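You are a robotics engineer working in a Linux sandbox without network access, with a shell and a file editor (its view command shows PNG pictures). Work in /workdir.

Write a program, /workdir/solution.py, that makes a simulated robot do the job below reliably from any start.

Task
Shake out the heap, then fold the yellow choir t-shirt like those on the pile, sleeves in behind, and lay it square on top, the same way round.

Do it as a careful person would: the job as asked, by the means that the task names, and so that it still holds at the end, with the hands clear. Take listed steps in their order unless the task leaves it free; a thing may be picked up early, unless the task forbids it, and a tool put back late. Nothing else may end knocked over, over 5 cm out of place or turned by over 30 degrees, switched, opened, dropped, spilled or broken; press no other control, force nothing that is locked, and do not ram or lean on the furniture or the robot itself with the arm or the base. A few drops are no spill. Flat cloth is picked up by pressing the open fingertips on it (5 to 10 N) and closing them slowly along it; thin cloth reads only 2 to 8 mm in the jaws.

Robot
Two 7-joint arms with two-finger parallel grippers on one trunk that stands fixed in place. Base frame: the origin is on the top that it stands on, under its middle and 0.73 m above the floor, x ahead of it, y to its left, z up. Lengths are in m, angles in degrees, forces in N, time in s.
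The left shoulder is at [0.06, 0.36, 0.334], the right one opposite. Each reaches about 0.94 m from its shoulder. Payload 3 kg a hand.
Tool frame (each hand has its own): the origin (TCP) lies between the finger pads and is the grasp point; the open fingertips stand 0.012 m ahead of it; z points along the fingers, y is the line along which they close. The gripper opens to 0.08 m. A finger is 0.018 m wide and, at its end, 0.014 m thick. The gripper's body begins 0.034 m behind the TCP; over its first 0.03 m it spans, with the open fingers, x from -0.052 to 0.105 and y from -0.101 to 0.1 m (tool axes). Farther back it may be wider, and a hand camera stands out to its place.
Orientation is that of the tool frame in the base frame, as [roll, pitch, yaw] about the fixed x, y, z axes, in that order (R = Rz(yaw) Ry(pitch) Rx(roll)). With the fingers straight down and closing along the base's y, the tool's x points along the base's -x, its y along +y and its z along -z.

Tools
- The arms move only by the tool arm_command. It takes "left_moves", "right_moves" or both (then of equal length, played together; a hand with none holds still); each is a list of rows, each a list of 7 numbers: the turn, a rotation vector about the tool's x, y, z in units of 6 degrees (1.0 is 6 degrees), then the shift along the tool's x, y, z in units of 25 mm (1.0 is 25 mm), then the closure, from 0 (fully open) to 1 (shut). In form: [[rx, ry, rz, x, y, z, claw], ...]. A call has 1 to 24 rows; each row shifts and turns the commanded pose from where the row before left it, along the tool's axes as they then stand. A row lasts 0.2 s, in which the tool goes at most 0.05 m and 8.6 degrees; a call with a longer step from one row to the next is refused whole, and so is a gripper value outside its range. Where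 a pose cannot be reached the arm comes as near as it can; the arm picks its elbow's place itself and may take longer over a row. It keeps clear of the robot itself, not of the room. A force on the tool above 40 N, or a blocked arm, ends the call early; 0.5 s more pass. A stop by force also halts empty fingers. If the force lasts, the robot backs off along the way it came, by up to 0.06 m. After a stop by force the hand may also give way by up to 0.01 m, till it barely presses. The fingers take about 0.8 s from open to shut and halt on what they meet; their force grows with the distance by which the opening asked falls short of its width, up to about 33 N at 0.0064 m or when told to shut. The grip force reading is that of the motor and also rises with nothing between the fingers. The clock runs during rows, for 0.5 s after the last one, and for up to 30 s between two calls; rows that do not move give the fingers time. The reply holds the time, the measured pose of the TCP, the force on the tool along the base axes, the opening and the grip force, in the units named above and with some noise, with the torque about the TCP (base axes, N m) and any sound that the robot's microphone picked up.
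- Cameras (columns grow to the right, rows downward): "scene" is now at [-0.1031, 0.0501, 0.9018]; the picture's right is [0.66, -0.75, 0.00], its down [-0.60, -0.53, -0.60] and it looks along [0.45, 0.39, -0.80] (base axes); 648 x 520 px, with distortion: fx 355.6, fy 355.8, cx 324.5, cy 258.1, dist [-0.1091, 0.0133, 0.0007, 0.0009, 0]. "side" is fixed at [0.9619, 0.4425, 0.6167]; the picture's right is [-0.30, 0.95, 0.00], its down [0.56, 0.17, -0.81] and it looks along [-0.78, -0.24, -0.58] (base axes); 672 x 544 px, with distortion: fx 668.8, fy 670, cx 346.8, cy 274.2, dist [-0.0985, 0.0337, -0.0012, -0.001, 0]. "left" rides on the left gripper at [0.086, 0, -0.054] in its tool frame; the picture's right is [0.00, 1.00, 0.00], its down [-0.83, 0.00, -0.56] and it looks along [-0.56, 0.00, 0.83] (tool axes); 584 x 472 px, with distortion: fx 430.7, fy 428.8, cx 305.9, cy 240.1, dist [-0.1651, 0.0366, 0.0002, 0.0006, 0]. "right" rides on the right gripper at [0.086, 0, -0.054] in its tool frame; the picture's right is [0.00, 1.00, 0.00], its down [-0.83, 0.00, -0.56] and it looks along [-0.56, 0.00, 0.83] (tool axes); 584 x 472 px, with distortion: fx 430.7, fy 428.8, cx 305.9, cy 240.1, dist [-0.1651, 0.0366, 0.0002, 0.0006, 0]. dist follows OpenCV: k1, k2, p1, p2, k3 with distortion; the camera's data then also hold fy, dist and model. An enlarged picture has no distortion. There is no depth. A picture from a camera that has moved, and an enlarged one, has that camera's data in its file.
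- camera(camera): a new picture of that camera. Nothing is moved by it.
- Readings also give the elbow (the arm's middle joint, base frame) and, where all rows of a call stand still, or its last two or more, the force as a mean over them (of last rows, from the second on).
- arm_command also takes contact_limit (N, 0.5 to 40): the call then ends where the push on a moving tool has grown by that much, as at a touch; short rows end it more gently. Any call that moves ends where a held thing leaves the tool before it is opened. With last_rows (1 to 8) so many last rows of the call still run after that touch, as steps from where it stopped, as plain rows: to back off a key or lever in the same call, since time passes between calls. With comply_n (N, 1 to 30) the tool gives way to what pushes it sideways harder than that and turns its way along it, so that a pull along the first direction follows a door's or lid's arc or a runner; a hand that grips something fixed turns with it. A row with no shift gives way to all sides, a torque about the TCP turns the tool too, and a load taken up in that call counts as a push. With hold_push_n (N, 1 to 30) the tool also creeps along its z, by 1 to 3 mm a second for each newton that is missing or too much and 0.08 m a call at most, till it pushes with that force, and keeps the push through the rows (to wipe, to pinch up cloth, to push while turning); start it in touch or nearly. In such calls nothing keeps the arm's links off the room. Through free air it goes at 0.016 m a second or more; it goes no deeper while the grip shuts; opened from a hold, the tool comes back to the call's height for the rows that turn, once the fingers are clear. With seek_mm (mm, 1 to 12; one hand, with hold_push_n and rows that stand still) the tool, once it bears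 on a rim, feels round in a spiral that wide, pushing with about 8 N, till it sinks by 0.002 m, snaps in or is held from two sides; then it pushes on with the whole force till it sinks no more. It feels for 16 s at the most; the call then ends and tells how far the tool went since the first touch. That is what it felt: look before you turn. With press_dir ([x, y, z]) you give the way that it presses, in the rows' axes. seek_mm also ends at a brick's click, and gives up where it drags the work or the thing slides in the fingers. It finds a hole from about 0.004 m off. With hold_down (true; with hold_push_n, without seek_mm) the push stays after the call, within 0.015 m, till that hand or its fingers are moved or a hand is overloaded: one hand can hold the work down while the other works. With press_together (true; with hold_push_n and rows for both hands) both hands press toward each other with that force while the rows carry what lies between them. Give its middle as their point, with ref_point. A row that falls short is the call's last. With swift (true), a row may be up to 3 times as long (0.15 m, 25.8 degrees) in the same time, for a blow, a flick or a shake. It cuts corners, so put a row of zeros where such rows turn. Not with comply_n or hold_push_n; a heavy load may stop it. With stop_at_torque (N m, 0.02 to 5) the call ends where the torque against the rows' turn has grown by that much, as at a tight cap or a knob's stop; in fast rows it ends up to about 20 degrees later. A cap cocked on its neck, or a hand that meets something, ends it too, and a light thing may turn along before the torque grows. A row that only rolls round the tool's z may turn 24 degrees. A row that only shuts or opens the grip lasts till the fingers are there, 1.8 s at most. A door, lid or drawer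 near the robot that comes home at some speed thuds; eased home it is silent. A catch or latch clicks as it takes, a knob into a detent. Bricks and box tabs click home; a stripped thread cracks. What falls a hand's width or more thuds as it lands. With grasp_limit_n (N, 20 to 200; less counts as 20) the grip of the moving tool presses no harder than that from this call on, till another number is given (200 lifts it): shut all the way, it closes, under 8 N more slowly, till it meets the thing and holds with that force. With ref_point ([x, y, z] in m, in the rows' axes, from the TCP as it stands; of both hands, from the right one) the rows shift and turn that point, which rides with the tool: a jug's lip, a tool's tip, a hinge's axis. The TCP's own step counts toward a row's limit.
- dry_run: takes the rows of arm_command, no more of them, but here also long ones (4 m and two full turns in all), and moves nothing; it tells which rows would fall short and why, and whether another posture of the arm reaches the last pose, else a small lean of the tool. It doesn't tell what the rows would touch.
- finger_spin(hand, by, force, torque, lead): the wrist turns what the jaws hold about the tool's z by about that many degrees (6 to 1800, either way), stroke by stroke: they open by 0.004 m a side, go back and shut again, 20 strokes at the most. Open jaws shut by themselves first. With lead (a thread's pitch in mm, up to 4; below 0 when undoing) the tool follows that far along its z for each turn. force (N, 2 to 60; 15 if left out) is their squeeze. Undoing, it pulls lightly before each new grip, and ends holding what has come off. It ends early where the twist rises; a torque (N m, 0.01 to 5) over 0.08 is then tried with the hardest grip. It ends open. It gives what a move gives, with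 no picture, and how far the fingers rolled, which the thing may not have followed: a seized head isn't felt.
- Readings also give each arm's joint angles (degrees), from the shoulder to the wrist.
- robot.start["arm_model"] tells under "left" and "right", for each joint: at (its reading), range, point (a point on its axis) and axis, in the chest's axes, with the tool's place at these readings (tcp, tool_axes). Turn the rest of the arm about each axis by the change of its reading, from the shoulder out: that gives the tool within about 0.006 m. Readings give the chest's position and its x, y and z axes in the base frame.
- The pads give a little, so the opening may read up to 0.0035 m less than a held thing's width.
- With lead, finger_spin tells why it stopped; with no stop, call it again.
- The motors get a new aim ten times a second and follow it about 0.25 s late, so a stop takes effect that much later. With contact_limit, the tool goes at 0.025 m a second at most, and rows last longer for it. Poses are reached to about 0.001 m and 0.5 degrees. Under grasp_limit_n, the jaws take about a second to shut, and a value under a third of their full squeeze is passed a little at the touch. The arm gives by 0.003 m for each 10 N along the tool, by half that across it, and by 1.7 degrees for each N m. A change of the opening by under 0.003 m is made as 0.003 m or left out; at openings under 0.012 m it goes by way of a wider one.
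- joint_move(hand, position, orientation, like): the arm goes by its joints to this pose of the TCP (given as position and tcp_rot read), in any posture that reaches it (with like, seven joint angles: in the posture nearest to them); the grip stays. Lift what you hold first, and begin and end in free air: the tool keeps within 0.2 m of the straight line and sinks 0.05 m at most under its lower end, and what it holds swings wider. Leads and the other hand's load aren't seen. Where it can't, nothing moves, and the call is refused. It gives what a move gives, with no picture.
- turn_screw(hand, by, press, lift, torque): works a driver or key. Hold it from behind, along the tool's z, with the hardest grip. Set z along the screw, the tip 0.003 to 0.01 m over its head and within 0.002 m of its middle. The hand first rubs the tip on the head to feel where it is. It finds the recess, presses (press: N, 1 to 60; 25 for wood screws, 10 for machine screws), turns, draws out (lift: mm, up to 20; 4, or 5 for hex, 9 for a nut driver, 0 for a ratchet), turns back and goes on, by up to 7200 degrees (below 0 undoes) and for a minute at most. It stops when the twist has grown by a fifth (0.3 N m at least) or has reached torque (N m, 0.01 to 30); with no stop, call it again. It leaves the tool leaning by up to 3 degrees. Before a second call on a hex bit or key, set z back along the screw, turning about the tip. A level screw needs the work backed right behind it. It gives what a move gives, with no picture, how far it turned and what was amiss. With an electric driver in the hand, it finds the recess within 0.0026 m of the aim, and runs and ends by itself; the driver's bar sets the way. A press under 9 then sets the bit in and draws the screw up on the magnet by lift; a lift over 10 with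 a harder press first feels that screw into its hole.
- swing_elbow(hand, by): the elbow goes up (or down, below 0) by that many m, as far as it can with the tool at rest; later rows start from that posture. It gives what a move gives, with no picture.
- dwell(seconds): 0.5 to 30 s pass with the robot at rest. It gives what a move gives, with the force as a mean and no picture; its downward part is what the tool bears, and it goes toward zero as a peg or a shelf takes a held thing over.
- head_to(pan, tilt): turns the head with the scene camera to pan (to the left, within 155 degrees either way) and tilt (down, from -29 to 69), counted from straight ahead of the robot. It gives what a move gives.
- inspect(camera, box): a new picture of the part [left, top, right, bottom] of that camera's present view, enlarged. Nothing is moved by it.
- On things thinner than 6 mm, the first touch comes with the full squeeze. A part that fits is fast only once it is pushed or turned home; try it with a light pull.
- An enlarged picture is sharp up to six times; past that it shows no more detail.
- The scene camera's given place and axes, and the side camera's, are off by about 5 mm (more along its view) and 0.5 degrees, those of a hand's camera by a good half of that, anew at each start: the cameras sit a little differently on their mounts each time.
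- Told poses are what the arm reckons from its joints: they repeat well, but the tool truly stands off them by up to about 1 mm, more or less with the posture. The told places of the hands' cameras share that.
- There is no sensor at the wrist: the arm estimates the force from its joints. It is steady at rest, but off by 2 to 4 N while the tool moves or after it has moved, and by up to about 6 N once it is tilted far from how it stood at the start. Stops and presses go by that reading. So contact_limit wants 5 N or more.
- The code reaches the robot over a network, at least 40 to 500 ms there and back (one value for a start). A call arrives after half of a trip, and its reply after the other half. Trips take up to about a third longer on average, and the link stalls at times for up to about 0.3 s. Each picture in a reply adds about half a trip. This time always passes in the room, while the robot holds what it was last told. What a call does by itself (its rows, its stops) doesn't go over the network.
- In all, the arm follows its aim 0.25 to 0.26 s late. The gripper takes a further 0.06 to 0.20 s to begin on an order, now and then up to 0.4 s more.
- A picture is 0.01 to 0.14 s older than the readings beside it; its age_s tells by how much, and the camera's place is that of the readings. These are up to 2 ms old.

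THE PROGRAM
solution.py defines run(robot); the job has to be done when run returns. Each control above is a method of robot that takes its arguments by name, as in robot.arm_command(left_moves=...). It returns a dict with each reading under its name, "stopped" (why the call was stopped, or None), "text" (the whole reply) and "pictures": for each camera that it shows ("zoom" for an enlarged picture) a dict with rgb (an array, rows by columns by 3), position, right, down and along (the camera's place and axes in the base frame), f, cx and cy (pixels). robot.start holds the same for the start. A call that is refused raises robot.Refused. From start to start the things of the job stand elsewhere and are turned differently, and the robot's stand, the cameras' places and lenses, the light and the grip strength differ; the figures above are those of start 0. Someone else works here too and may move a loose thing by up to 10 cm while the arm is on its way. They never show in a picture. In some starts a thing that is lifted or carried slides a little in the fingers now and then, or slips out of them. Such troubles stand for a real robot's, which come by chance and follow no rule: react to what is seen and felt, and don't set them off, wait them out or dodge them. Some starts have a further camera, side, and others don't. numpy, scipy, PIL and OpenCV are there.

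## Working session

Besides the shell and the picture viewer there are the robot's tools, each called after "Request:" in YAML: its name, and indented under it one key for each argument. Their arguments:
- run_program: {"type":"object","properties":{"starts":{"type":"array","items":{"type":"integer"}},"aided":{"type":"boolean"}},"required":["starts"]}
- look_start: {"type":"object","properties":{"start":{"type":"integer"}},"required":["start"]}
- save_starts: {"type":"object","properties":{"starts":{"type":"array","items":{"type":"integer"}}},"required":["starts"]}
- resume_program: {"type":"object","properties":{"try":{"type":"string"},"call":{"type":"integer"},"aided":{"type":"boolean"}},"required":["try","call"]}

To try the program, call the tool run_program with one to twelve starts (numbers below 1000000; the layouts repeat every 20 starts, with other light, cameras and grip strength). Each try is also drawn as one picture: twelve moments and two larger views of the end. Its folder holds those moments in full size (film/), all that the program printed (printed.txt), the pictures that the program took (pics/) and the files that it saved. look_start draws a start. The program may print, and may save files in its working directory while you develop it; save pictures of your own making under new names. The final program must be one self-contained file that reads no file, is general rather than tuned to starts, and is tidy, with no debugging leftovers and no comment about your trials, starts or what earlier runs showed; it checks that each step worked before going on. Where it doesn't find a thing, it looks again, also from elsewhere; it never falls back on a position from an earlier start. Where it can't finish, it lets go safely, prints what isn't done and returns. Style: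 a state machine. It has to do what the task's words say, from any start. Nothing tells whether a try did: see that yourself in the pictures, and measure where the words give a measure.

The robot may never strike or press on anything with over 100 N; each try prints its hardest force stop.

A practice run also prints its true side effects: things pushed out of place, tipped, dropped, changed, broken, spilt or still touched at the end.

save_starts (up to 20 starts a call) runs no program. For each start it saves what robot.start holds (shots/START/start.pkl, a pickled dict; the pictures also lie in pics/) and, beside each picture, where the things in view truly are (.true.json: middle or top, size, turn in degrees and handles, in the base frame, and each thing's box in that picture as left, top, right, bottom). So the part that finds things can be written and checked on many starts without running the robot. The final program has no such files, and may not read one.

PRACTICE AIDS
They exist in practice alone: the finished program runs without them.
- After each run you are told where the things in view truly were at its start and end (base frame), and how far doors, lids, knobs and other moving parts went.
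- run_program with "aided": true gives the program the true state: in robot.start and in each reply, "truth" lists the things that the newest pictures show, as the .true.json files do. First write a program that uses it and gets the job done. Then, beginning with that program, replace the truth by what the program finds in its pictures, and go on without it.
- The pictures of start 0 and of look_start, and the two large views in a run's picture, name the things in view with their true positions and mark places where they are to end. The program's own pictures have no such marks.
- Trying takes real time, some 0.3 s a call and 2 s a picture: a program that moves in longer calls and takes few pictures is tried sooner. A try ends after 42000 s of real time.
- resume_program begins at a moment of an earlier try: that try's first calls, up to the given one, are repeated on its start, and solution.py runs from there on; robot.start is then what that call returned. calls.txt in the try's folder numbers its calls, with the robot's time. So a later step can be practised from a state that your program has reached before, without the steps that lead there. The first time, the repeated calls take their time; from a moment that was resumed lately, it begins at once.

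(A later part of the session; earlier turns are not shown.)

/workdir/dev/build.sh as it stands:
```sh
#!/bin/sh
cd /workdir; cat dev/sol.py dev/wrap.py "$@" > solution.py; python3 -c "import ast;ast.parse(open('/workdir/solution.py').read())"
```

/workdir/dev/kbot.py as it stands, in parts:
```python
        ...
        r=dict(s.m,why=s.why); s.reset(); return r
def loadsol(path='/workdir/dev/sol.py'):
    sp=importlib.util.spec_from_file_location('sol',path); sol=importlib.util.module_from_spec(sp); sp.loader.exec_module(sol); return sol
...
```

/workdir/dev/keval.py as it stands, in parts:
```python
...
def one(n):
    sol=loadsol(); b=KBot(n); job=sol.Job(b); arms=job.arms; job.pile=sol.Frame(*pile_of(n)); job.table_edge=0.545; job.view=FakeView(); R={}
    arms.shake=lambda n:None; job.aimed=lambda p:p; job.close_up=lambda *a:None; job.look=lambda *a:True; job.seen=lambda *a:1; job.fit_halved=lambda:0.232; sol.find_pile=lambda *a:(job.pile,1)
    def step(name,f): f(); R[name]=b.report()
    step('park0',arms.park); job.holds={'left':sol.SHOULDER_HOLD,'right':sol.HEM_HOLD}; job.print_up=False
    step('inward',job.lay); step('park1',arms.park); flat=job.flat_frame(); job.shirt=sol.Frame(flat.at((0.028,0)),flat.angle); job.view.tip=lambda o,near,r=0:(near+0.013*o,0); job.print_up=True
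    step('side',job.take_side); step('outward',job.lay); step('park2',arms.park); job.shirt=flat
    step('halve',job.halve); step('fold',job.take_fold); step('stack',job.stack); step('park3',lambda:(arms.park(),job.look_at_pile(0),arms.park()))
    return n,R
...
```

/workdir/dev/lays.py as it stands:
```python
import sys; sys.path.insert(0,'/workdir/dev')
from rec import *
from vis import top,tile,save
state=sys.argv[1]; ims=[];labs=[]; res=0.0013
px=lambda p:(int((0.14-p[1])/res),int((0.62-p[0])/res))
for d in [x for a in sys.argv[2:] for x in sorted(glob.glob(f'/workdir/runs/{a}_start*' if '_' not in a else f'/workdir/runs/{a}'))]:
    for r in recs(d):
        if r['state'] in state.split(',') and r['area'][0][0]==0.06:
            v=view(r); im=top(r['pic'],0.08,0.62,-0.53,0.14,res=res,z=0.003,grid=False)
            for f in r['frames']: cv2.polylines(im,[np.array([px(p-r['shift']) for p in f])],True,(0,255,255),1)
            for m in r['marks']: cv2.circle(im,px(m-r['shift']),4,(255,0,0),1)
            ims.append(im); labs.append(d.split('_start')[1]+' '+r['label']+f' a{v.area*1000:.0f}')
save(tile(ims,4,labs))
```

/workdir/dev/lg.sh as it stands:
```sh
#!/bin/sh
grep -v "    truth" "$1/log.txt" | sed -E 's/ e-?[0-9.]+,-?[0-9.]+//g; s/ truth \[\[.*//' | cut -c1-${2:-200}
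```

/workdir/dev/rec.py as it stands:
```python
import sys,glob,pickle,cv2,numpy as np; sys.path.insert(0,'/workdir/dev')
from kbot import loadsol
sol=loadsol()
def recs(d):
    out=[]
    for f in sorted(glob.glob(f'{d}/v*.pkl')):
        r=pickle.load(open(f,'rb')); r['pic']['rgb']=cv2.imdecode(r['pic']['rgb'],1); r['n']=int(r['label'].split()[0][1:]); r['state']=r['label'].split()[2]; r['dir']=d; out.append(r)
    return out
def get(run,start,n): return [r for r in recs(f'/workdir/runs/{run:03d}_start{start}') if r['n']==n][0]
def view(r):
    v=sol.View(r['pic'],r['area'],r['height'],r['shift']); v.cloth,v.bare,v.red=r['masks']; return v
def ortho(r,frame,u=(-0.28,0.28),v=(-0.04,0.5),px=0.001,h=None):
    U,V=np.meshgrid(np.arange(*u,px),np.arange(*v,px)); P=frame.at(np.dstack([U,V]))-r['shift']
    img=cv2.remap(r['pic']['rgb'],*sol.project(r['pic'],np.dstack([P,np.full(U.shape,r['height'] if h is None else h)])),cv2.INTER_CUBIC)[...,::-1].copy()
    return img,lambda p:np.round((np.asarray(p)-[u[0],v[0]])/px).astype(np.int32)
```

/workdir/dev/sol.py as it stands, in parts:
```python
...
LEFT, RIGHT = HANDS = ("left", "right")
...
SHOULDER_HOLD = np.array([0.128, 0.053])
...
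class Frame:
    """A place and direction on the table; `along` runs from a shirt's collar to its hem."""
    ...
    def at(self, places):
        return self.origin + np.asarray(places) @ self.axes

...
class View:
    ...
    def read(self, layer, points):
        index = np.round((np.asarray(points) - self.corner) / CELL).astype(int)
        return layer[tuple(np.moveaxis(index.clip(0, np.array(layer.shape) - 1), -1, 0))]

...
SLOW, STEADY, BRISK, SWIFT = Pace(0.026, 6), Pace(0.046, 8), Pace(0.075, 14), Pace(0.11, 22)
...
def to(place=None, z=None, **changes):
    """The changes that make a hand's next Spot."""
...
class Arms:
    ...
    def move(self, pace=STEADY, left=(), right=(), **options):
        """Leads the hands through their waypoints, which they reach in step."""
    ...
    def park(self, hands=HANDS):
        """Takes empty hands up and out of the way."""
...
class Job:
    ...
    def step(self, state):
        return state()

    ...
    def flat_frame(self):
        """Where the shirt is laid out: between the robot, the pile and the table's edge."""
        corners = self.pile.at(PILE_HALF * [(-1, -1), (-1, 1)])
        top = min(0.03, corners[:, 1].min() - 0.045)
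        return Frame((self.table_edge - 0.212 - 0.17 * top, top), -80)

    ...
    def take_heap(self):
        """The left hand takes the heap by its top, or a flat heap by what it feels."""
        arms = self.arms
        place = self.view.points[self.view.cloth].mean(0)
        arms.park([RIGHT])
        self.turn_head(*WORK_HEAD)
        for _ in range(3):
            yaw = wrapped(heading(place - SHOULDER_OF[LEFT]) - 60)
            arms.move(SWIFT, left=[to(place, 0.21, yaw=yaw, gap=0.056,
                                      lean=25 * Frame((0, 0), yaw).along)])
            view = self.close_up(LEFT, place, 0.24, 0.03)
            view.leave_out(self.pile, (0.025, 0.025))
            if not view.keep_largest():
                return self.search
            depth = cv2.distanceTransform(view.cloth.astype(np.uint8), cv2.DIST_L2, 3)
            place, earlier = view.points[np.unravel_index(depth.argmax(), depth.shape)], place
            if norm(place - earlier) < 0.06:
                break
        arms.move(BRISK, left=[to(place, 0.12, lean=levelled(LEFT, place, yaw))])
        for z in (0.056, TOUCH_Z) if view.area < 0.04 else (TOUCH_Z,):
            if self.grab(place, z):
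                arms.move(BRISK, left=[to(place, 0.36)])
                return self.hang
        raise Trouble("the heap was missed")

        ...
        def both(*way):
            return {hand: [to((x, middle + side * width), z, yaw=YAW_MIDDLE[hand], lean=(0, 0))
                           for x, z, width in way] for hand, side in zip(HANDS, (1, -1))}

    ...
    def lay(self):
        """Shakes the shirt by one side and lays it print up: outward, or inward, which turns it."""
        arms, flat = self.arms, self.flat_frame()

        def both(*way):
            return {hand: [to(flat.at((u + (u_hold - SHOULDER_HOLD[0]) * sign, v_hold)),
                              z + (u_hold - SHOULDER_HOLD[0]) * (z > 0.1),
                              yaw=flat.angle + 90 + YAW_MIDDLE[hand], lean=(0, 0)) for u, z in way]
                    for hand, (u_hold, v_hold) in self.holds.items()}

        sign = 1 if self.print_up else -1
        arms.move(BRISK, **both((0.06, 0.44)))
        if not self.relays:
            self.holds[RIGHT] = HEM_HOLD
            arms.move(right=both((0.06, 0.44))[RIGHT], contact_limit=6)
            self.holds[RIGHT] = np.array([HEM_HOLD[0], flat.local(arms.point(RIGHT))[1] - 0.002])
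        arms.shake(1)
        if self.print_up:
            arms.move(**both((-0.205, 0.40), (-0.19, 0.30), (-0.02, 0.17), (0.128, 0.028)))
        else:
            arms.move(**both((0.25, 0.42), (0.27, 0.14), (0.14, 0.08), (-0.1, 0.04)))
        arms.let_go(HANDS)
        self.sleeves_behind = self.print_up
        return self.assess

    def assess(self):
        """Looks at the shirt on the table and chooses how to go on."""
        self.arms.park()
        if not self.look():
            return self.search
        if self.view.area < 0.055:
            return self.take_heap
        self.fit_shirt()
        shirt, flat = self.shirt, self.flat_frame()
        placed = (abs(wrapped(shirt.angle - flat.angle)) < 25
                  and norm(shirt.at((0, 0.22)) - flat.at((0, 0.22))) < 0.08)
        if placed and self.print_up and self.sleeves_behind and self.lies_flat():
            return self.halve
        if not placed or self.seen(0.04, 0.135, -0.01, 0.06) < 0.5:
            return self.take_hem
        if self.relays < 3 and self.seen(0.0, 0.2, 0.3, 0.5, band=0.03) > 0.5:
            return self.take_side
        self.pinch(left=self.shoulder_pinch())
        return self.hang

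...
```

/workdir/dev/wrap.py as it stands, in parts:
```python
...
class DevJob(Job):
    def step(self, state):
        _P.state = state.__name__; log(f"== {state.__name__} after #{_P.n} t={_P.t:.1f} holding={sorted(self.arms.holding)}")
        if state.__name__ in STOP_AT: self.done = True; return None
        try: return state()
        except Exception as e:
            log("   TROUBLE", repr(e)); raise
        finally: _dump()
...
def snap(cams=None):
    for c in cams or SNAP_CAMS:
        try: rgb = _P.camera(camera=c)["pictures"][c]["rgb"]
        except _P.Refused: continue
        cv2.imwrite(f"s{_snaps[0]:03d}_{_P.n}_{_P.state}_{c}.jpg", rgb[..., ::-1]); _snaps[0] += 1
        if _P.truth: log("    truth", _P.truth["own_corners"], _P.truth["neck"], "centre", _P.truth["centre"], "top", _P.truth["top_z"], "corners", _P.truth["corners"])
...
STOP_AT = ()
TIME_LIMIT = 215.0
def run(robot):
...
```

```bash
cd /workdir/dev; sed -i "s/step('park3',lambda:(arms.park(),job.look_at_pile(0),arms.park()))/step('pat',job.pat); step('park3',lambda:(job.look_at_pile(0),arms.park()))/" keval.py; time python3 keval.py "range(20)" 2>&1 | tail -20
cd /workdir; sed -i 's/^TIME_LIMIT = 215.0/TIME_LIMIT = 420.0/' dev/wrap.py; python3 - <<'E'
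s=open('/workdir/dev/wrap.py').read()
s=s.replace('''        if state.__name__ in STOP_AT''','''        if state.__name__ in ("pat", "check"): snap()
        if state.__name__ in STOP_AT''')
open('/workdir/dev/wrap.py','w').write(s)
E
dev/build.sh; cd dev; time timeout 500 python3 mrun.py "[(0,0),(5,1)]" "dict(limit=200)"
```

```text
park0     meet    4@3 (8,8) own   99@18 wall    1@18 shelf  209@12 err    0@0  rate    0@0  l3    0@0  r3    0@0  jm 40
inward    meet  158@5 (6,1) own   90@1  wall   81@6  shelf  207@5  err    0@16 rate   12@5  l3   11@5  r3  -19@5  jm 0
park1     meet  134@5 (8,1) own   90@17 wall   97@0  shelf  209@12 err    0@17 rate   19@5  l3   10@5  r3  -17@5  jm 40
side      meet  175@5 (6,5) own  193@0  wall  148@0  shelf  209@12 err    0@9  rate   15@7  l3   -7@5  r3    0@18 jm 20
outward   meet   67@5 (8,1) own   27@14 wall    6@1  shelf  210@14 err    0@7  rate   17@16 l3   23@1  r3  -24@5  jm 0
park2     meet  169@5 (6,5) own  193@0  wall  133@18 shelf  209@12 err    0@16 rate   13@0  l3    9@1  r3  -15@5  jm 40
halve     meet    6@5 (5,6) own   60@5  wall   73@5  shelf   88@7  err    0@13 rate   32@16 l3  -11@11 r3  -48@6  jm 20
fold      meet    7@5 (5,6) own   98@5  wall   88@0  shelf  182@5  err    0@5  rate   26@5  l3   25@6  r3  -54@6  jm 66
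stack     meet   12@5 (5,6) own   98@0  wall   51@5  shelf  106@15 err    0@13 rate   23@5  l3   27@5  r3   53@5  jm 0
pat       meet  -71@13(8,9) own  109@10 wall  148@0  shelf  209@12 err    0@8  rate   13@5  l3   20@5  r3    0@0  jm 20
park3     meet  302@5 (5,1) own  113@10 wall  133@18 shelf  926@5  err    0@0  rate    0@0  l3    0@0  r3    0@0  jm 40
--- 0,0 t=153 real=136 L369 W346 e1819,-408,1959,-250 c-283 h-67658
survey take_heap hang hang take_second_corner spread take_shoulder lay assess take_hem hang take_second_corner spread take_shoulder lay assess search check
   !! t=129.3 room/own right  [0.019 0.247 0.111] [ 0.22 -0.42  0.42] [ -11.  -48.   -8.  145.   -2.  117. -115.]
Traceback (most recent call last):
  File "/workdir/dev/mrun.py", line 20, in go
    try: sol.run(m)
         ~~~~~~~^^^
  File "/workdir/solution.py", line 1148, in run
    job = DevJob(_P); job.run(); log("END done", job.done, "t", _P.t, "real", _time.time() - _T0)
                      ~~~~~~~^^
  File "/workdir/solution.py", line 541, in run
    state = self.step(state)
  File "/workdir/solution.py", line 1111, in step
    if state.__name__ in ("pat", "check"): snap()
                                           ~~~~^^
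  File "/workdir/solution.py", line 1133, in snap
    try: rgb = _P.camera(camera=c)["pictures"][c]["rgb"]
               ~~~~~~~~~^^^^^^^^^^
  File "/workdir/solution.py", line 1082, in call
    rep = getattr(s.r, name)(**k); s.n += 1; s.t = rep.get("time_s", s.t)
  File "/workdir/dev/mock.py", line 170, in camera
    s.idle(0.1); p=s.pic(camera); s.idle(0.15); r=s.rep(); r['pictures']={camera:p}; return r
                   ~~~~~^^^^^^^^
  File "/workdir/dev/mock.py", line 162, in pic
    d=s.camdata(name); h,w=s.S['pictures'][name]['rgb'].shape[:2]
  File "/workdir/dev/mock.py", line 148, in camdata
    p,R=s.pose[name]; d.update(position=p+R@[0.086,0,-0.054],right=R[:,1].copy(),down=R@[-0.829,0,-0.559],along=R@[-0.559,0,0.829])
        ~~~~~~^^^^^^
KeyError: 'side'

--- 5,1 t=217 real=205 L228 W275 e161,-296,161,-210 c-280 h18
survey take_heap hang hang take_second_corner spread take_shoulder lay assess take_hem hang take_second_corner spread take_shoulder lay assess hang hang take_second_corner spread
   !! t=84.3 room/own right  [0.019 0.237 0.144] [ 0.26 -0.45  0.42] [ -10.  -48.  -11.  143.   -5.  107. -116.]
Not done: the shirt does not lie folded on the pile.

real	0m23.564s
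user	0m29.761s
sys	0m0.294s

real	3m31.461s
user	4m35.003s
sys	0m0.718s
```

```bash
cd /workdir; sed -i 's/^        arms.park(\[RIGHT\])\n        arms.move(BRISK, left=\[to(corner//' dev/sol.py; python3 - <<'E'
s=open('/workdir/dev/sol.py').read()
a='''        arms.park([RIGHT])
        arms.move(BRISK, left=[to(corner,'''
assert s.count(a)==1
s=s.replace(a,'''        arms.park()
        arms.move(BRISK, left=[to(corner,''')
open('/workdir/dev/sol.py','w').write(s)
E
dev/lg.sh /tmp/m/r0_0 170 | sed -n '/== take_shoulder/,/== take_hem/p' | head -50; sed -i "s#sorted(glob.glob(f'/workdir/runs/{a}_start\*' if '_' not in a else f'/workdir/runs/{a}'))#sorted(glob.glob(a if '/' in a else f'/workdir/runs/{a}_start*' if '_' not in a else f'/workdir/runs/{a}'))#" dev/lays.py; python3 dev/lays.py take_shoulder,assess /tmp/m/r0_0 /tmp/m/r5_1
```

```text
== take_shoulder after #36 t=59.6 holding=['right']
    look True area 0.055 edge 0.546 shift [-0.001, 0.0]
    fit [0.263, -0.053] -94.0 match 0.218
    print_up False red 0 right at [0.123, 0.372]
    seen (0.04, 0.18, -0.01, 0.08) 0.688
    pinch left [0.379, -0.127] yaw -94.0
  #38 t=61.6 r=61 a | l5 [0.379, -0.127, 0.11] F[0, 0, 0.0] g34.0 q3=8
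    offset [-0.004, -0.004] agree 0.944
  #40 t=63.3 r=63 a | l4 [0.379, -0.127, 0.017] F[0, 0, 0.0] g34.0 q3=6
  #41 t=65.8 r=65 a | l9 [0.379, -0.128, 0.015] F[0, 0, 7.6] g7.6 q3=6
== lay after #41 t=65.8 holding=['left', 'right']
  #42 t=67.7 r=66 a | l6 [0.397, -0.012, 0.438] F[0, 0, 0.0] g7.6 q3=6 | r6 [0.433, -0.321, 0.459] F[0, 0, 0.0] g1.9 q3=4
  #43 t=68.8 r=66 a | r2 [0.444, -0.387, 0.459] F[0, 0, 0.0] g1.9 q3=-2
  #44 t=70.3 r=67 a | l4 [0.397, -0.012, 0.438] F[0, 0, 0.0] g7.6 q3=6 | r4 [0.444, -0.387, 0.459] F[0, 0, 0.0] g1.9 q3=-2
  #45 t=75.8 r=71 a | l24 [0.24, -0.04, 0.04] F[0, 0, 0.0] g7.6 q3=2 | r24 [0.286, -0.413, 0.04] F[0, 0, 0.0] g1.9 q3=-2
  #46 t=76.9 r=72 a | l2 [0.24, -0.04, 0.04] F[0, 0, 0.0] g35.0 q3=2 | r2 [0.286, -0.413, 0.04] F[0, 0, 0.0] g35.0 q3=-2
== assess after #46 t=76.9 holding=[]
  #47 t=78.0 r=73 a | l2 [0.24, -0.04, 0.17] F[0, 0, 0.0] g35.0 q3=4 | r2 [0.286, -0.414, 0.17] F[0, 0, 0.0] g35.0 q3=-2
  #48 t=80.2 r=74 j | l0 [0.44, 0.27, 0.28] F[0, 0, 0.0] g35.0 q3=-12
  #49 t=82.4 r=76 j | r0 [0.42, -0.55, 0.25] F[0, 0, 0.0] g35.0 q3=-22
    look True area 0.087 edge 0.548 shift [-0.001, 0.0]
    fit [0.425, -0.415] 117.5 match 0.206
    print_up False red 237 right at [0.066, -0.118]
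== take_hem after #50 t=82.7 holding=[]
== take_shoulder after #70 t=117.3 holding=['right']
    look True area 0.063 edge 0.544 shift [-0.002, 0.0]
    fit [0.279, -0.524] 78.5 match 0.238
    print_up True red 172 right at [-0.059, 0.116]
    pinch left [0.328, -0.09] yaw -84.999
  #72 t=119.2 r=107 a | l5 [0.328, -0.09, 0.11] F[0, 0, 0.0] g34.0 q3=12
    offset [0.0, 0.0] agree 0.999
  #74 t=121.0 r=109 a | l4 [0.328, -0.09, 0.017] F[0, 0, 0.0] g34.0 q3=8
  #75 t=123.5 r=111 a | l9 [0.328, -0.091, 0.015] F[0, 0, 7.6] g1.9 q3=8
== lay after #75 t=123.5 holding=['left', 'right']
  #76 t=125.4 r=113 a | l6 [0.395, -0.012, 0.438] F[0, 0, 0.0] g1.9 q3=10 | r6 [0.473, -0.341, 0.459] F[0, 0, 0.0] g5.7 q3=7
  #77 t=126.3 r=113 a | r1 [0.48, -0.381, 0.459] F[0, 0, 0.0] g5.7 q3=4
  #78 t=127.8 r=114 a | l4 [0.395, -0.012, 0.438] F[0, 0, 0.0] g1.9 q3=10 | r4 [0.48, -0.381, 0.459] F[0, 0, 0.0] g5.7 q3=4
   !! room/own right  [0.019, 0.247, 0.111] [0.22, -0.42, 0.42] [-11.0, -48.0, -8.0, 145.0, -2.0, 117.0, -115.0]
  #79 t=132.9 r=119 a | l22 [0.462, 0.0, 0.028] F[0, 0, 0.0] g1.9 q3=10 | r22 [0.546, -0.367, 0.028] F[0, 0, 0.0] g5.7 q3=1
  #80 t=134.0 r=121 a | l2 [0.462, 0.0, 0.028] F[0, 0, 0.0] g35.0 q3=10 | r2 [0.546, -0.367, 0.028] F[0, 0, 0.0] g35.0 q3=1
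== assess after #80 t=134.0 holding=[]
  #81 t=135.1 r=122 a | l2 [0.462, 0.0, 0.17] F[0, 0, 0.0] g35.0 q3=16 | r2 [0.546, -0.367, 0.17] F[0, 0, 0.0] g35.0 q3=2
  #82 t=137.3 r=123 j | l0 [0.44, 0.27, 0.28] F[0, 0, 0.0] g35.0 q3=-12
  #83 t=139.5 r=125 j | r0 [0.42, -0.55, 0.25] F[0, 0, 0.0] g35.0 q3=-22
    look False area 0.0 edge 0.546 shift [-0.002, 0.0]
== search after #84 t=139.8 holding=[]
  #85 t=142.0 r=128 j | l0 [0.42, 0.62, 0.33] F[0, 0, 0.0] g35.0 q3=-0
  #88 t=146.1 r=131 j | l0 [0.52, 0.0, 0.33] F[0, 0, 0.0] g35.0 q3=0
  #90 t=148.6 r=134 j | l0 [0.44, 0.3, 0.33] F[0, 0, 0.0] g35.0 q3=-0
== check after #94 t=152.5 holding=[]Traceback (most recent call last):
  File "/workdir/dev/lays.py", line 12, in <module>
    ims.append(im); labs.append(d.split('_start')[1]+' '+r['label']+f' a{v.area*1000:.0f}')
                                ~~~~~~~~~~~~~~~~~^^^
IndexError: list index out of range
```

View /workdir/dev/v.png

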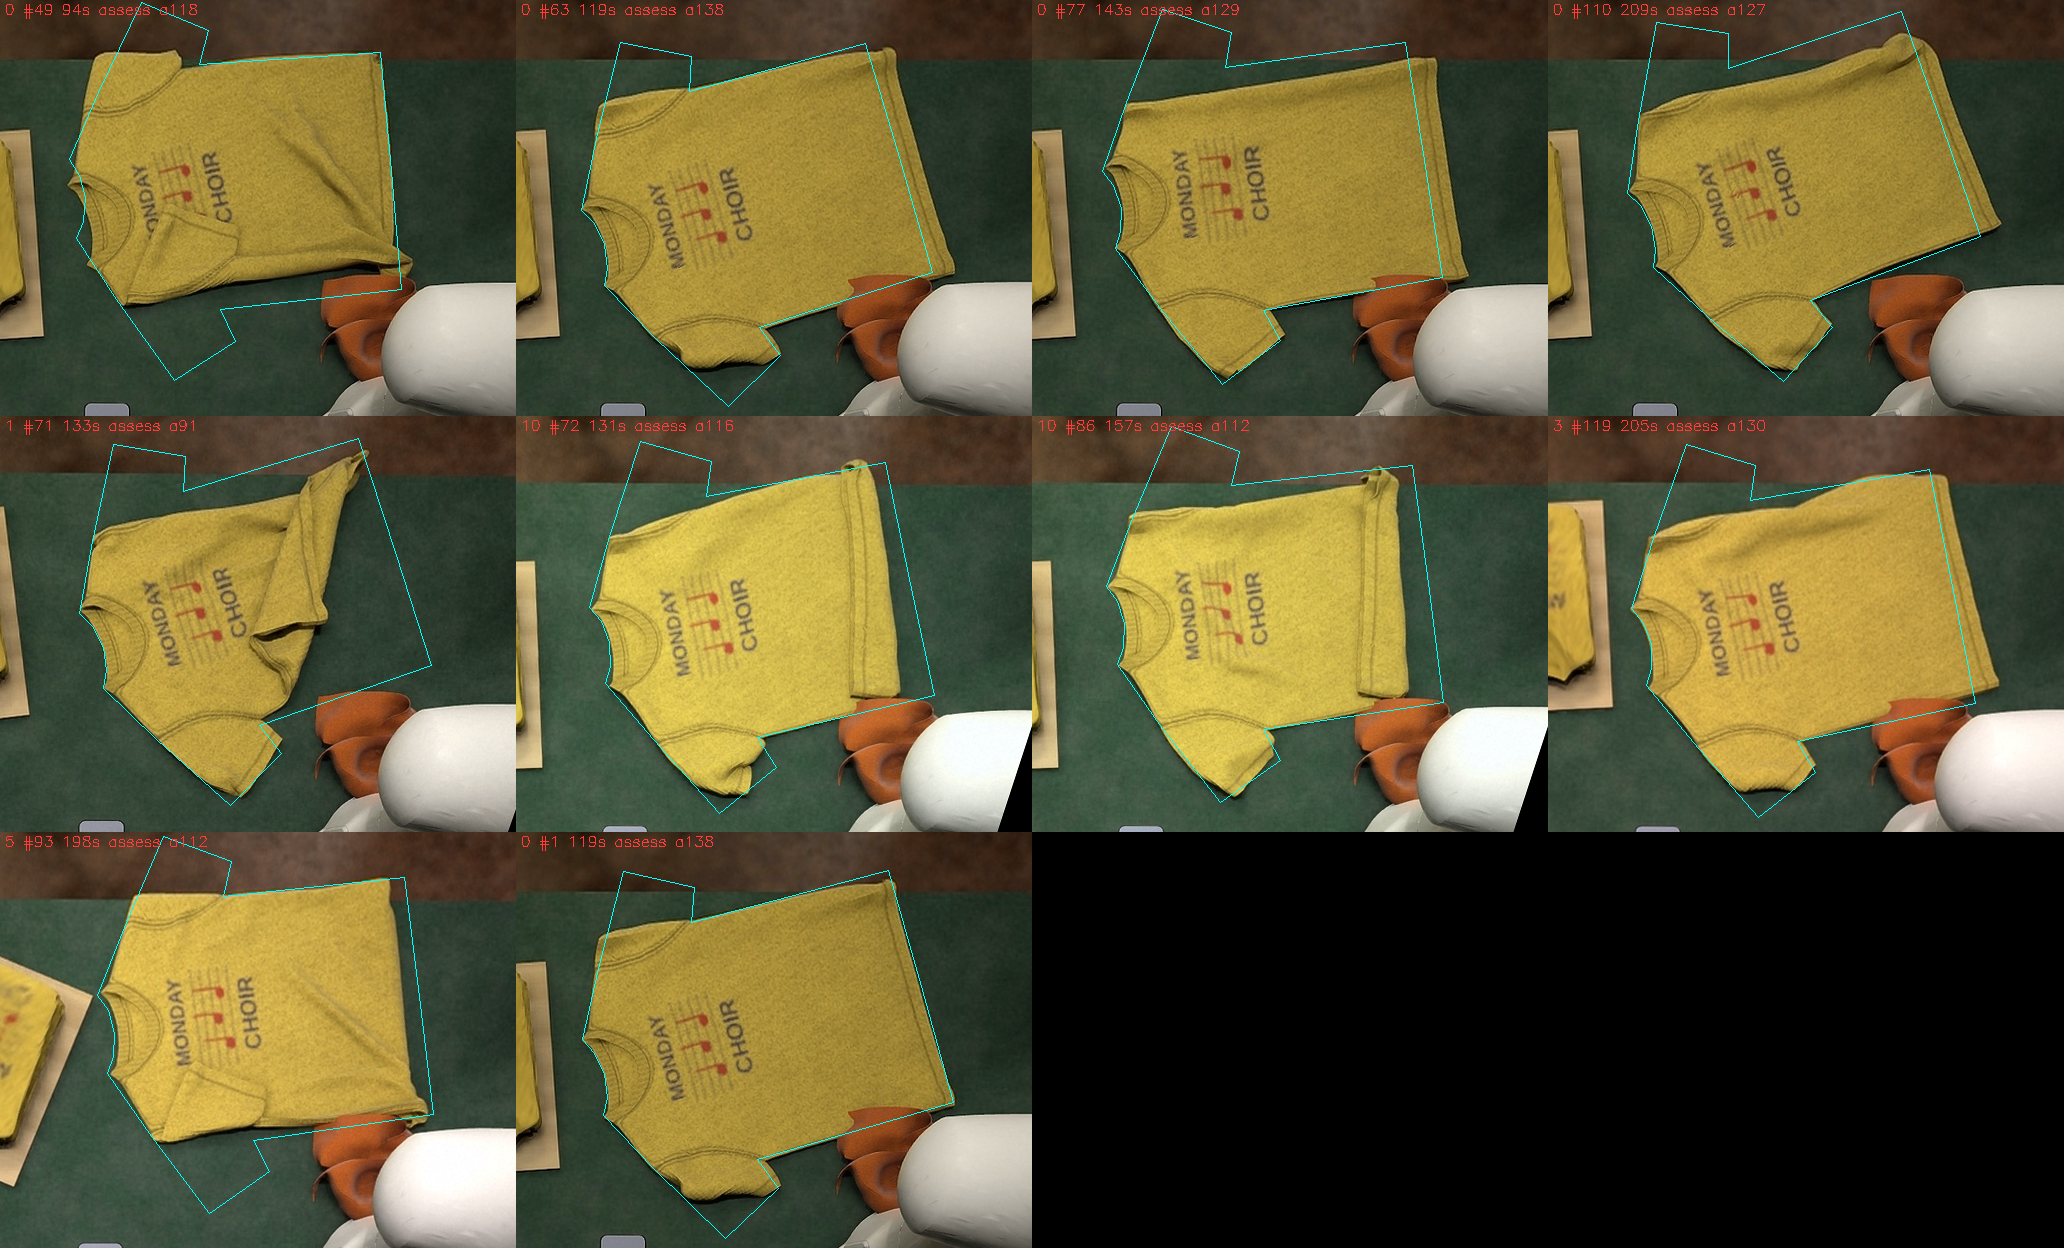

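```bash
cd /workdir; sed -i "s#d.split('_start')\[1\]#d.split('_start')[-1][-6:]#" dev/lays.py; rm dev/v.png; python3 dev/lays.py take_shoulder,assess /tmp/m/r0_0 /tmp/m/r5_1 && echo ok
```

```text
ok
```

View /workdir/dev/v.png

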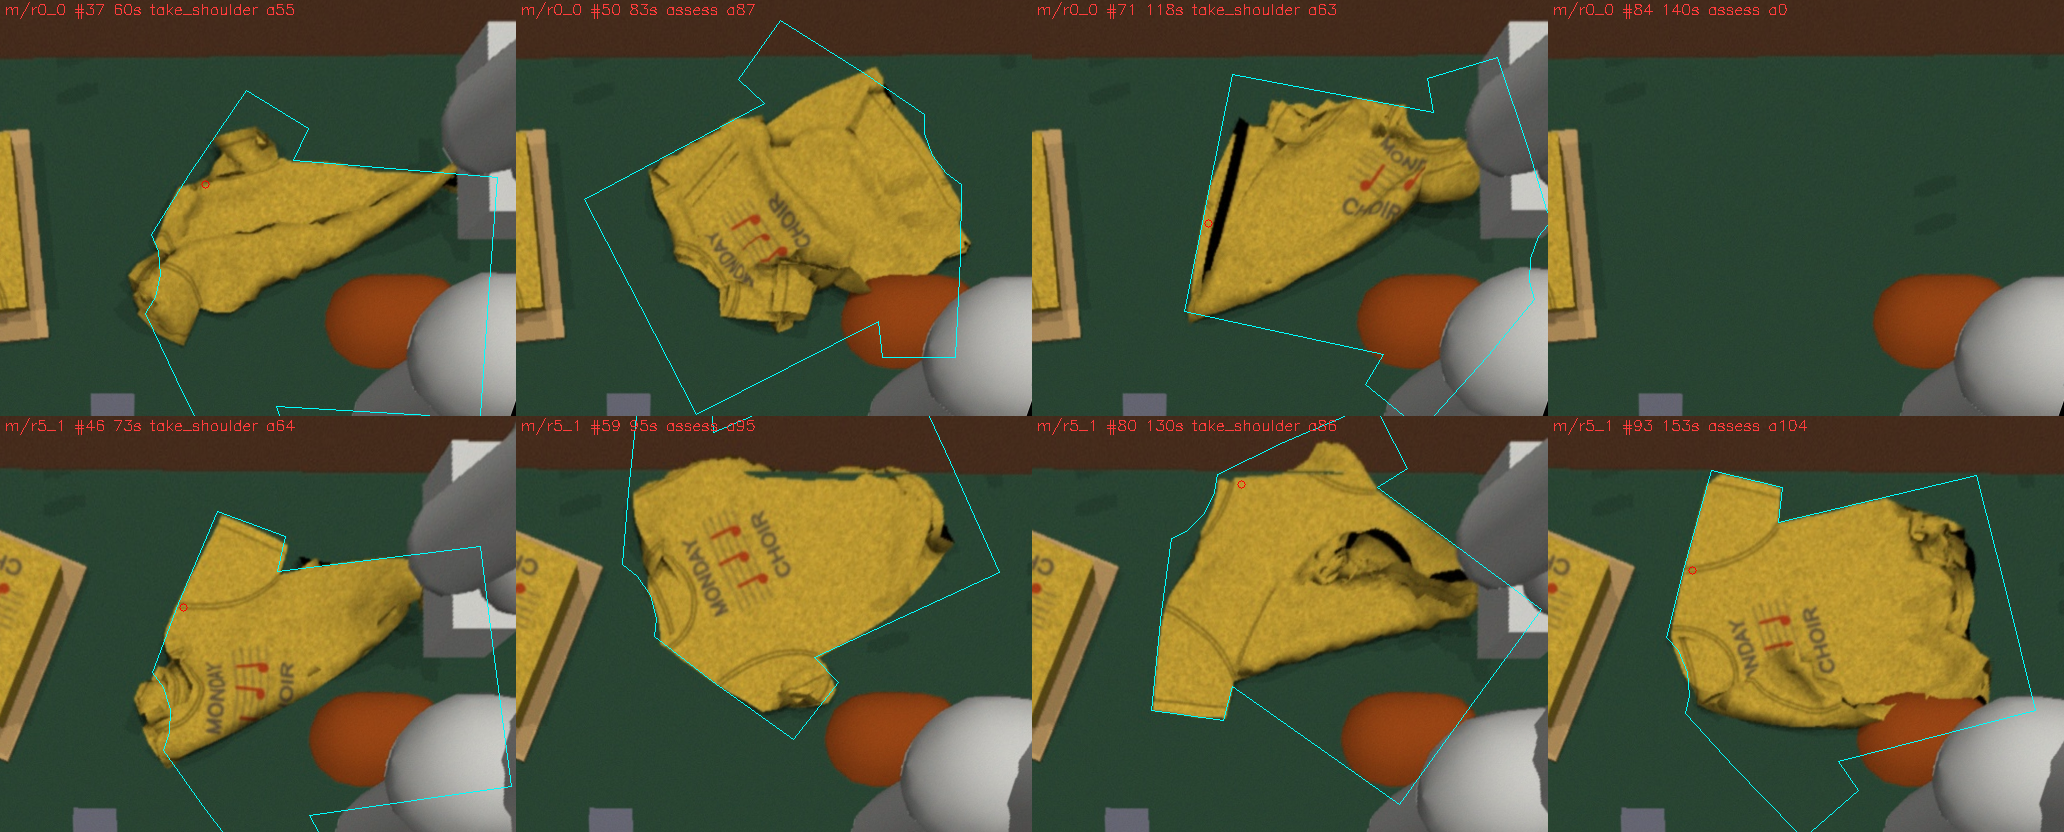

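```bash
cd /workdir; python3 - <<'E'
s=open('dev/sol.py').read()
def rep(a,b):
    global s
    assert s.count(a)==1,(s.count(a),a); s=s.replace(a,b)
rep('''            arms.move(**both((-0.205, 0.40), (-0.19, 0.30), (-0.02, 0.17), (0.128, 0.028)))
''','''            end = SHOULDER_HOLD[0] if self.relays else 0.088
            arms.move(**both((-0.205, 0.40), (-0.19, 0.30), (end - 0.148, 0.17), (end, 0.028)))
''')
rep("(0.14, 0.08), (-0.1, 0.04)))","(0.14, 0.08), (-0.112, 0.04)))")
rep("self.sleeves_behind = self.print_up\n","self.sleeves_behind = self.print_up and self.relays > 0\n")
rep("flat.at((0, 0.22))) < 0.08)","flat.at((0, 0.22))) < 0.1)")
open('dev/sol.py','w').write(s)
E
cd dev; python3 - <<'E'
s=open('keval.py').read()
s=s.replace("step('inward',job.lay); step('park1',arms.park);","step('inward',job.lay); step('park1',arms.park); job.print_up=True; step('first',job.lay); step('park1b',arms.park); job.shirt=sol.Frame(job.flat_frame().at((-0.045,0)),-80); job.view.tip=lambda o,near,r=0:(near+0.013*o,0); step('sideb',job.take_side); step('outb',job.lay); step('park1c',arms.park);")
open('keval.py','w').write(s)
E
python3 keval.py "range(20)" 2>&1 | tail -20; cd ..; ls -ld --time-style=full-iso runs/00[0-9]* runs/01[0-3]* | awk '{print $6,substr($7,1,8),$9}' | head -50
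```

```text
park0     meet    4@3 (8,8) own   99@18 wall    1@18 shelf  209@12 err    0@0  rate    0@0  l3    0@0  r3    0@0  jm 40
inward    meet  149@5 (6,1) own   84@1  wall   81@6  shelf  207@5  err    0@13 rate   12@5  l3   11@5  r3  -19@5  jm 0
park1     meet  127@5 (8,1) own   84@15 wall   96@0  shelf  209@12 err    0@11 rate   19@5  l3   11@5  r3  -17@5  jm 40
first     meet   76@5 (8,1) own   65@12 wall    7@5  shelf  197@5  err    0@5  rate   18@16 l3   28@18 r3  -22@5  jm 0
park1b    meet  162@5 (6,5) own  193@0  wall  133@18 shelf  209@12 err    0@15 rate   12@0  l3   19@18 r3  -24@5  jm 40
sideb     meet  161@5 (6,5) own  193@0  wall  148@0  shelf  209@12 err    0@11 rate   14@16 l3    6@5  r3    0@18 jm 20
outb      meet   66@5 (8,1) own   69@1  wall   14@1  shelf  217@14 err    0@5  rate   15@16 l3   26@1  r3  -14@5  jm 0
park1c    meet  162@5 (6,5) own  193@0  wall  133@18 shelf  209@12 err    0@0  rate   11@0  l3   12@18 r3   -6@5  jm 40
side      meet  175@5 (6,5) own  193@0  wall  148@0  shelf  209@12 err    0@9  rate   15@7  l3   -7@5  r3    0@18 jm 20
outward   meet   67@5 (8,1) own   27@14 wall    6@1  shelf  210@14 err    0@7  rate   17@16 l3   23@1  r3  -24@5  jm 0
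park2     meet  169@5 (6,5) own  193@0  wall  133@18 shelf  209@12 err    0@16 rate   13@0  l3    9@1  r3  -15@5  jm 40
halve     meet    6@5 (5,6) own   60@5  wall   73@5  shelf   88@7  err    0@13 rate   32@16 l3  -11@11 r3  -48@6  jm 20
fold      meet    7@5 (5,6) own   98@5  wall   88@0  shelf  182@5  err    0@5  rate   26@5  l3   25@6  r3  -54@6  jm 66
stack     meet   12@5 (5,6) own   98@0  wall   51@5  shelf  106@15 err    0@13 rate   23@5  l3   27@5  r3   53@5  jm 0
pat       meet   42@13(8,9) own  111@10 wall  133@18 shelf  209@12 err    0@1  rate   18@10 l3  -22@6  r3    0@0  jm 40
park3     meet  302@5 (5,1) own  111@10 wall  133@18 shelf  929@3  err    0@0  rate    0@0  l3    0@0  r3    0@0  jm 40
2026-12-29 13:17:50 runs/002_start0
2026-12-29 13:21:06 runs/003_start1
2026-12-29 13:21:45 runs/003_start10
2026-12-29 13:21:13 runs/003_start12
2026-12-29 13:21:13 runs/003_start13
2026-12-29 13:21:48 runs/003_start15
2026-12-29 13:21:42 runs/003_start18
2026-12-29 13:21:05 runs/003_start19
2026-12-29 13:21:40 runs/003_start2
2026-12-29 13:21:07 runs/003_start3
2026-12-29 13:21:46 runs/003_start5
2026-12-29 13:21:14 runs/003_start6
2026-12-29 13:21:41 runs/003_start7
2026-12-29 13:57:10 runs/004_start0
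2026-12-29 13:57:09 runs/004_start1
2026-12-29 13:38:34 runs/004_start2
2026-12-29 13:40:19 runs/004_start3
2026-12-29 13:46:50 runs/004_start6
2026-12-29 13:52:33 runs/004_start8
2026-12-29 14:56:30 runs/005_start0
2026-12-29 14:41:44 runs/005_start1
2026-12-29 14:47:21 runs/005_start2
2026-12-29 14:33:36 runs/005_start3
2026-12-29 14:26:29 runs/005_start6
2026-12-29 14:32:20 runs/005_start8
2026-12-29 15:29:45 runs/006_start0
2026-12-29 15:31:55 runs/007_start1
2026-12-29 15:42:17 runs/008_start0
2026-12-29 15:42:38 runs/008_start1
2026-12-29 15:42:13 runs/008_start2
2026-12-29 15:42:08 runs/008_start3
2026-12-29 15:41:10 runs/008_start6
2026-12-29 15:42:23 runs/008_start8
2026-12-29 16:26:36 runs/009_start0
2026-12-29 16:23:50 runs/009_start10
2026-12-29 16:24:31 runs/009_start13
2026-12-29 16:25:49 runs/009_start16
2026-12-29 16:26:59 runs/009_start2
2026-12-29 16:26:47 runs/009_start5
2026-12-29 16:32:03 runs/010_start0
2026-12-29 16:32:02 runs/010_start13
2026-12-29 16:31:57 runs/010_start6
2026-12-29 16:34:41 runs/011_start0
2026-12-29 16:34:43 runs/011_start13
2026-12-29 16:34:45 runs/011_start6
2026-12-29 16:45:36 runs/012_start0
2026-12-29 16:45:26 runs/012_start10
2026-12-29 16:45:47 runs/012_start13
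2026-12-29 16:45:21 runs/012_start16
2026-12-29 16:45:15 runs/012_start2
```

```bash
cd /workdir; dev/build.sh
```

```text
(no output)
```

Request:
run_program:
  starts: [2,4,7,13,18,19]
  aided: true

```text
start 2: the program ran to its end; ended at 440 s after 240 calls; force stops 0; side effects: none; picture: runs/018_start2/film.png
truly, at the start (base frame, m): yellow choir t-shirt middle [0.428, 0.459, 0.03], its own corners (two of the hem, then the upper outer ends) [[0.418, 0.428, 0.002], [0.406, 0.486, 0.002], [0.417, 0.57, 0.001], [0.477, 0.423, 0.001]], the middle of its top edge [0.435, 0.477, 0.052], 19% lying open; folded choir t-shirt middle [0.319, 0.236, 0.037], turned 85.0 degrees; folded choir t-shirt middle [0.318, 0.239, 0.016], turned 84.0 degrees; shirt board middle [0.32, 0.235, 0.003], turned 84.0 degrees
truly, at the end (base frame, m): yellow choir t-shirt middle [0.397, -0.145, 0.031], its own corners (two of the hem, then the upper outer ends) [[0.363, -0.143, 0.059], [0.378, -0.174, 0.063], [0.435, -0.194, 0.001], [0.367, -0.192, 0.001]], the middle of its top edge [0.436, -0.045, 0.004], 17% lying open; folded choir t-shirt middle [0.319, 0.236, 0.037], turned 85.0 degrees; folded choir t-shirt middle [0.318, 0.239, 0.016], turned 84.0 degrees; shirt board middle [0.32, 0.235, 0.003], turned 84.0 degrees
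hang: the shirt slipped out of the fingers
Not done: the shirt does not lie folded on the pile.

start 4: the program ran to its end; ended at 321 s after 187 calls; force stops 0; side effects: none; picture: runs/018_start4/film.png
truly, at the start (base frame, m): yellow choir t-shirt middle [0.428, 0.459, 0.03], its own corners (two of the hem, then the upper outer ends) [[0.417, 0.428, 0.002], [0.406, 0.486, 0.002], [0.417, 0.571, 0.001], [0.477, 0.424, 0.001]], the middle of its top edge [0.434, 0.477, 0.051], 19% lying open; folded choir t-shirt middle [0.32, 0.184, 0.037], turned 96.0 degrees; folded choir t-shirt middle [0.316, 0.179, 0.016], turned 95.0 degrees; shirt board middle [0.32, 0.182, 0.003], turned 95.0 degrees
truly, at the end (base frame, m): yellow choir t-shirt middle [0.335, 0.19, 0.061], its own corners (two of the hem, then the upper outer ends) [[0.26, 0.154, 0.058], [0.253, 0.209, 0.049], [0.316, 0.146, 0.049], [0.31, 0.226, 0.057]], the middle of its top edge [0.218, 0.178, 0.049], 28% lying open; folded choir t-shirt middle [0.32, 0.184, 0.037], turned 96.0 degrees; folded choir t-shirt middle [0.316, 0.179, 0.016], turned 95.0 degrees; shirt board middle [0.32, 0.182, 0.003], turned 95.0 degrees
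Done: the shirt lies folded on the pile.

start 7: the program ran to its end; ended at 438 s after 256 calls; force stops 0; side effects: none; picture: runs/018_start7/film.png
truly, at the start (base frame, m): yellow choir t-shirt middle [0.428, 0.459, 0.03], its own corners (two of the hem, then the upper outer ends) [[0.417, 0.428, 0.002], [0.406, 0.486, 0.002], [0.417, 0.571, 0.001], [0.477, 0.424, 0.001]], the middle of its top edge [0.434, 0.477, 0.051], 19% lying open; folded choir t-shirt middle [0.328, 0.175, 0.037], turned 108.0 degrees; folded choir t-shirt middle [0.327, 0.171, 0.016], turned 107.0 degrees; shirt board middle [0.329, 0.173, 0.003], turned 108.0 degrees
truly, at the end (base frame, m): yellow choir t-shirt middle [0.39, -0.14, 0.03], its own corners (two of the hem, then the upper outer ends) [[0.395, -0.134, 0.076], [0.322, -0.154, 0.019], [0.388, -0.122, 0.001], [0.406, -0.174, 0.001]], the middle of its top edge [0.386, -0.073, 0.002], 18% lying open; folded choir t-shirt middle [0.328, 0.175, 0.037], turned 108.0 degrees; folded choir t-shirt middle [0.327, 0.171, 0.016], turned 107.0 degrees; shirt board middle [0.329, 0.173, 0.003], turned 108.0 degrees
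Not done: the shirt does not lie folded on the pile.

start 13: the program ran to its end; ended at 430 s after 209 calls; force stops 0; side effects: none; picture: runs/018_start13/film.png
truly, at the start (base frame, m): yellow choir t-shirt middle [0.428, 0.459, 0.03], its own corners (two of the hem, then the upper outer ends) [[0.418, 0.428, 0.002], [0.406, 0.486, 0.002], [0.417, 0.57, 0.001], [0.477, 0.423, 0.001]], the middle of its top edge [0.435, 0.477, 0.051], 19% lying open; folded choir t-shirt middle [0.319, 0.182, 0.037], turned 68.0 degrees; folded choir t-shirt middle [0.319, 0.178, 0.016], turned 67.0 degrees; shirt board middle [0.319, 0.18, 0.003], turned 67.0 degrees
truly, at the end (base frame, m): yellow choir t-shirt middle [0.334, 0.177, 0.061], its own corners (two of the hem, then the upper outer ends) [[0.243, 0.181, 0.049], [0.279, 0.208, 0.056], [0.277, 0.146, 0.049], [0.327, 0.221, 0.063]], the middle of its top edge [0.228, 0.228, 0.049], 28% lying open; folded choir t-shirt middle [0.319, 0.182, 0.037], turned 68.0 degrees; folded choir t-shirt middle [0.319, 0.178, 0.016], turned 67.0 degrees; shirt board middle [0.319, 0.18, 0.003], turned 67.0 degrees
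Not done: the shirt does not lie folded on the pile.

start 18: the program ran to its end; ended at 427 s after 214 calls; force stops 0; side effects: none; picture: runs/018_start18/film.png
truly, at the start (base frame, m): yellow choir t-shirt middle [0.422, 0.481, 0.03], its own corners (two of the hem, then the upper outer ends) [[0.432, 0.512, 0.002], [0.444, 0.454, 0.002], [0.433, 0.37, 0.001], [0.373, 0.517, 0.001]], the middle of its top edge [0.415, 0.463, 0.052], 20% lying open; folded choir t-shirt middle [0.285, 0.187, 0.037], turned 85.0 degrees; folded choir t-shirt middle [0.284, 0.191, 0.016], turned 83.0 degrees; shirt board middle [0.286, 0.186, 0.003], turned 84.0 degrees
truly, at the end (base frame, m): yellow choir t-shirt middle [0.341, -0.224, 0.007], its own corners (two of the hem, then the upper outer ends) [[0.277, -0.415, 0.006], [0.477, -0.356, 0.019], [0.369, -0.12, 0.002], [0.107, -0.149, 0.007]], the middle of its top edge [0.339, -0.031, 0.004], 68% lying open; folded choir t-shirt middle [0.285, 0.187, 0.037], turned 85.0 degrees; folded choir t-shirt middle [0.284, 0.191, 0.016], turned 83.0 degrees; shirt board middle [0.286, 0.186, 0.003], turned 84.0 degrees
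Not done: the shirt does not lie folded on the pile.

start 19: the program ran to its end; ended at 436 s after 241 calls; force stops 0; side effects: none; picture: runs/018_start19/film.png
truly, at the start (base frame, m): yellow choir t-shirt middle [0.422, 0.481, 0.03], its own corners (two of the hem, then the upper outer ends) [[0.432, 0.513, 0.002], [0.444, 0.454, 0.002], [0.433, 0.37, 0.001], [0.372, 0.517, 0.001]], the middle of its top edge [0.415, 0.463, 0.052], 20% lying open; folded choir t-shirt middle [0.295, 0.196, 0.037], turned 80.0 degrees; folded choir t-shirt middle [0.294, 0.202, 0.016], turned 79.0 degrees; shirt board middle [0.295, 0.195, 0.003], turned 80.0 degrees
truly, at the end (base frame, m): yellow choir t-shirt middle [0.385, -0.161, 0.036], its own corners (two of the hem, then the upper outer ends) [[0.335, -0.237, 0.011], [0.429, -0.15, 0.001], [0.425, -0.12, 0.057], [0.339, -0.158, 0.013]], the middle of its top edge [0.332, -0.159, 0.026], 15% lying open; folded choir t-shirt middle [0.295, 0.196, 0.037], turned 80.0 degrees; folded choir t-shirt middle [0.294, 0.202, 0.016], turned 79.0 degrees; shirt board middle [0.295, 0.195, 0.003], turned 80.0 degrees
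truly, parts that move: brown master box left back ear turns from 90 (shut) to 0 (open) degrees: 0 at the start, 0 to 0 on the way, 0 at the end
Not done: the shirt does not lie folded on the pile.
```

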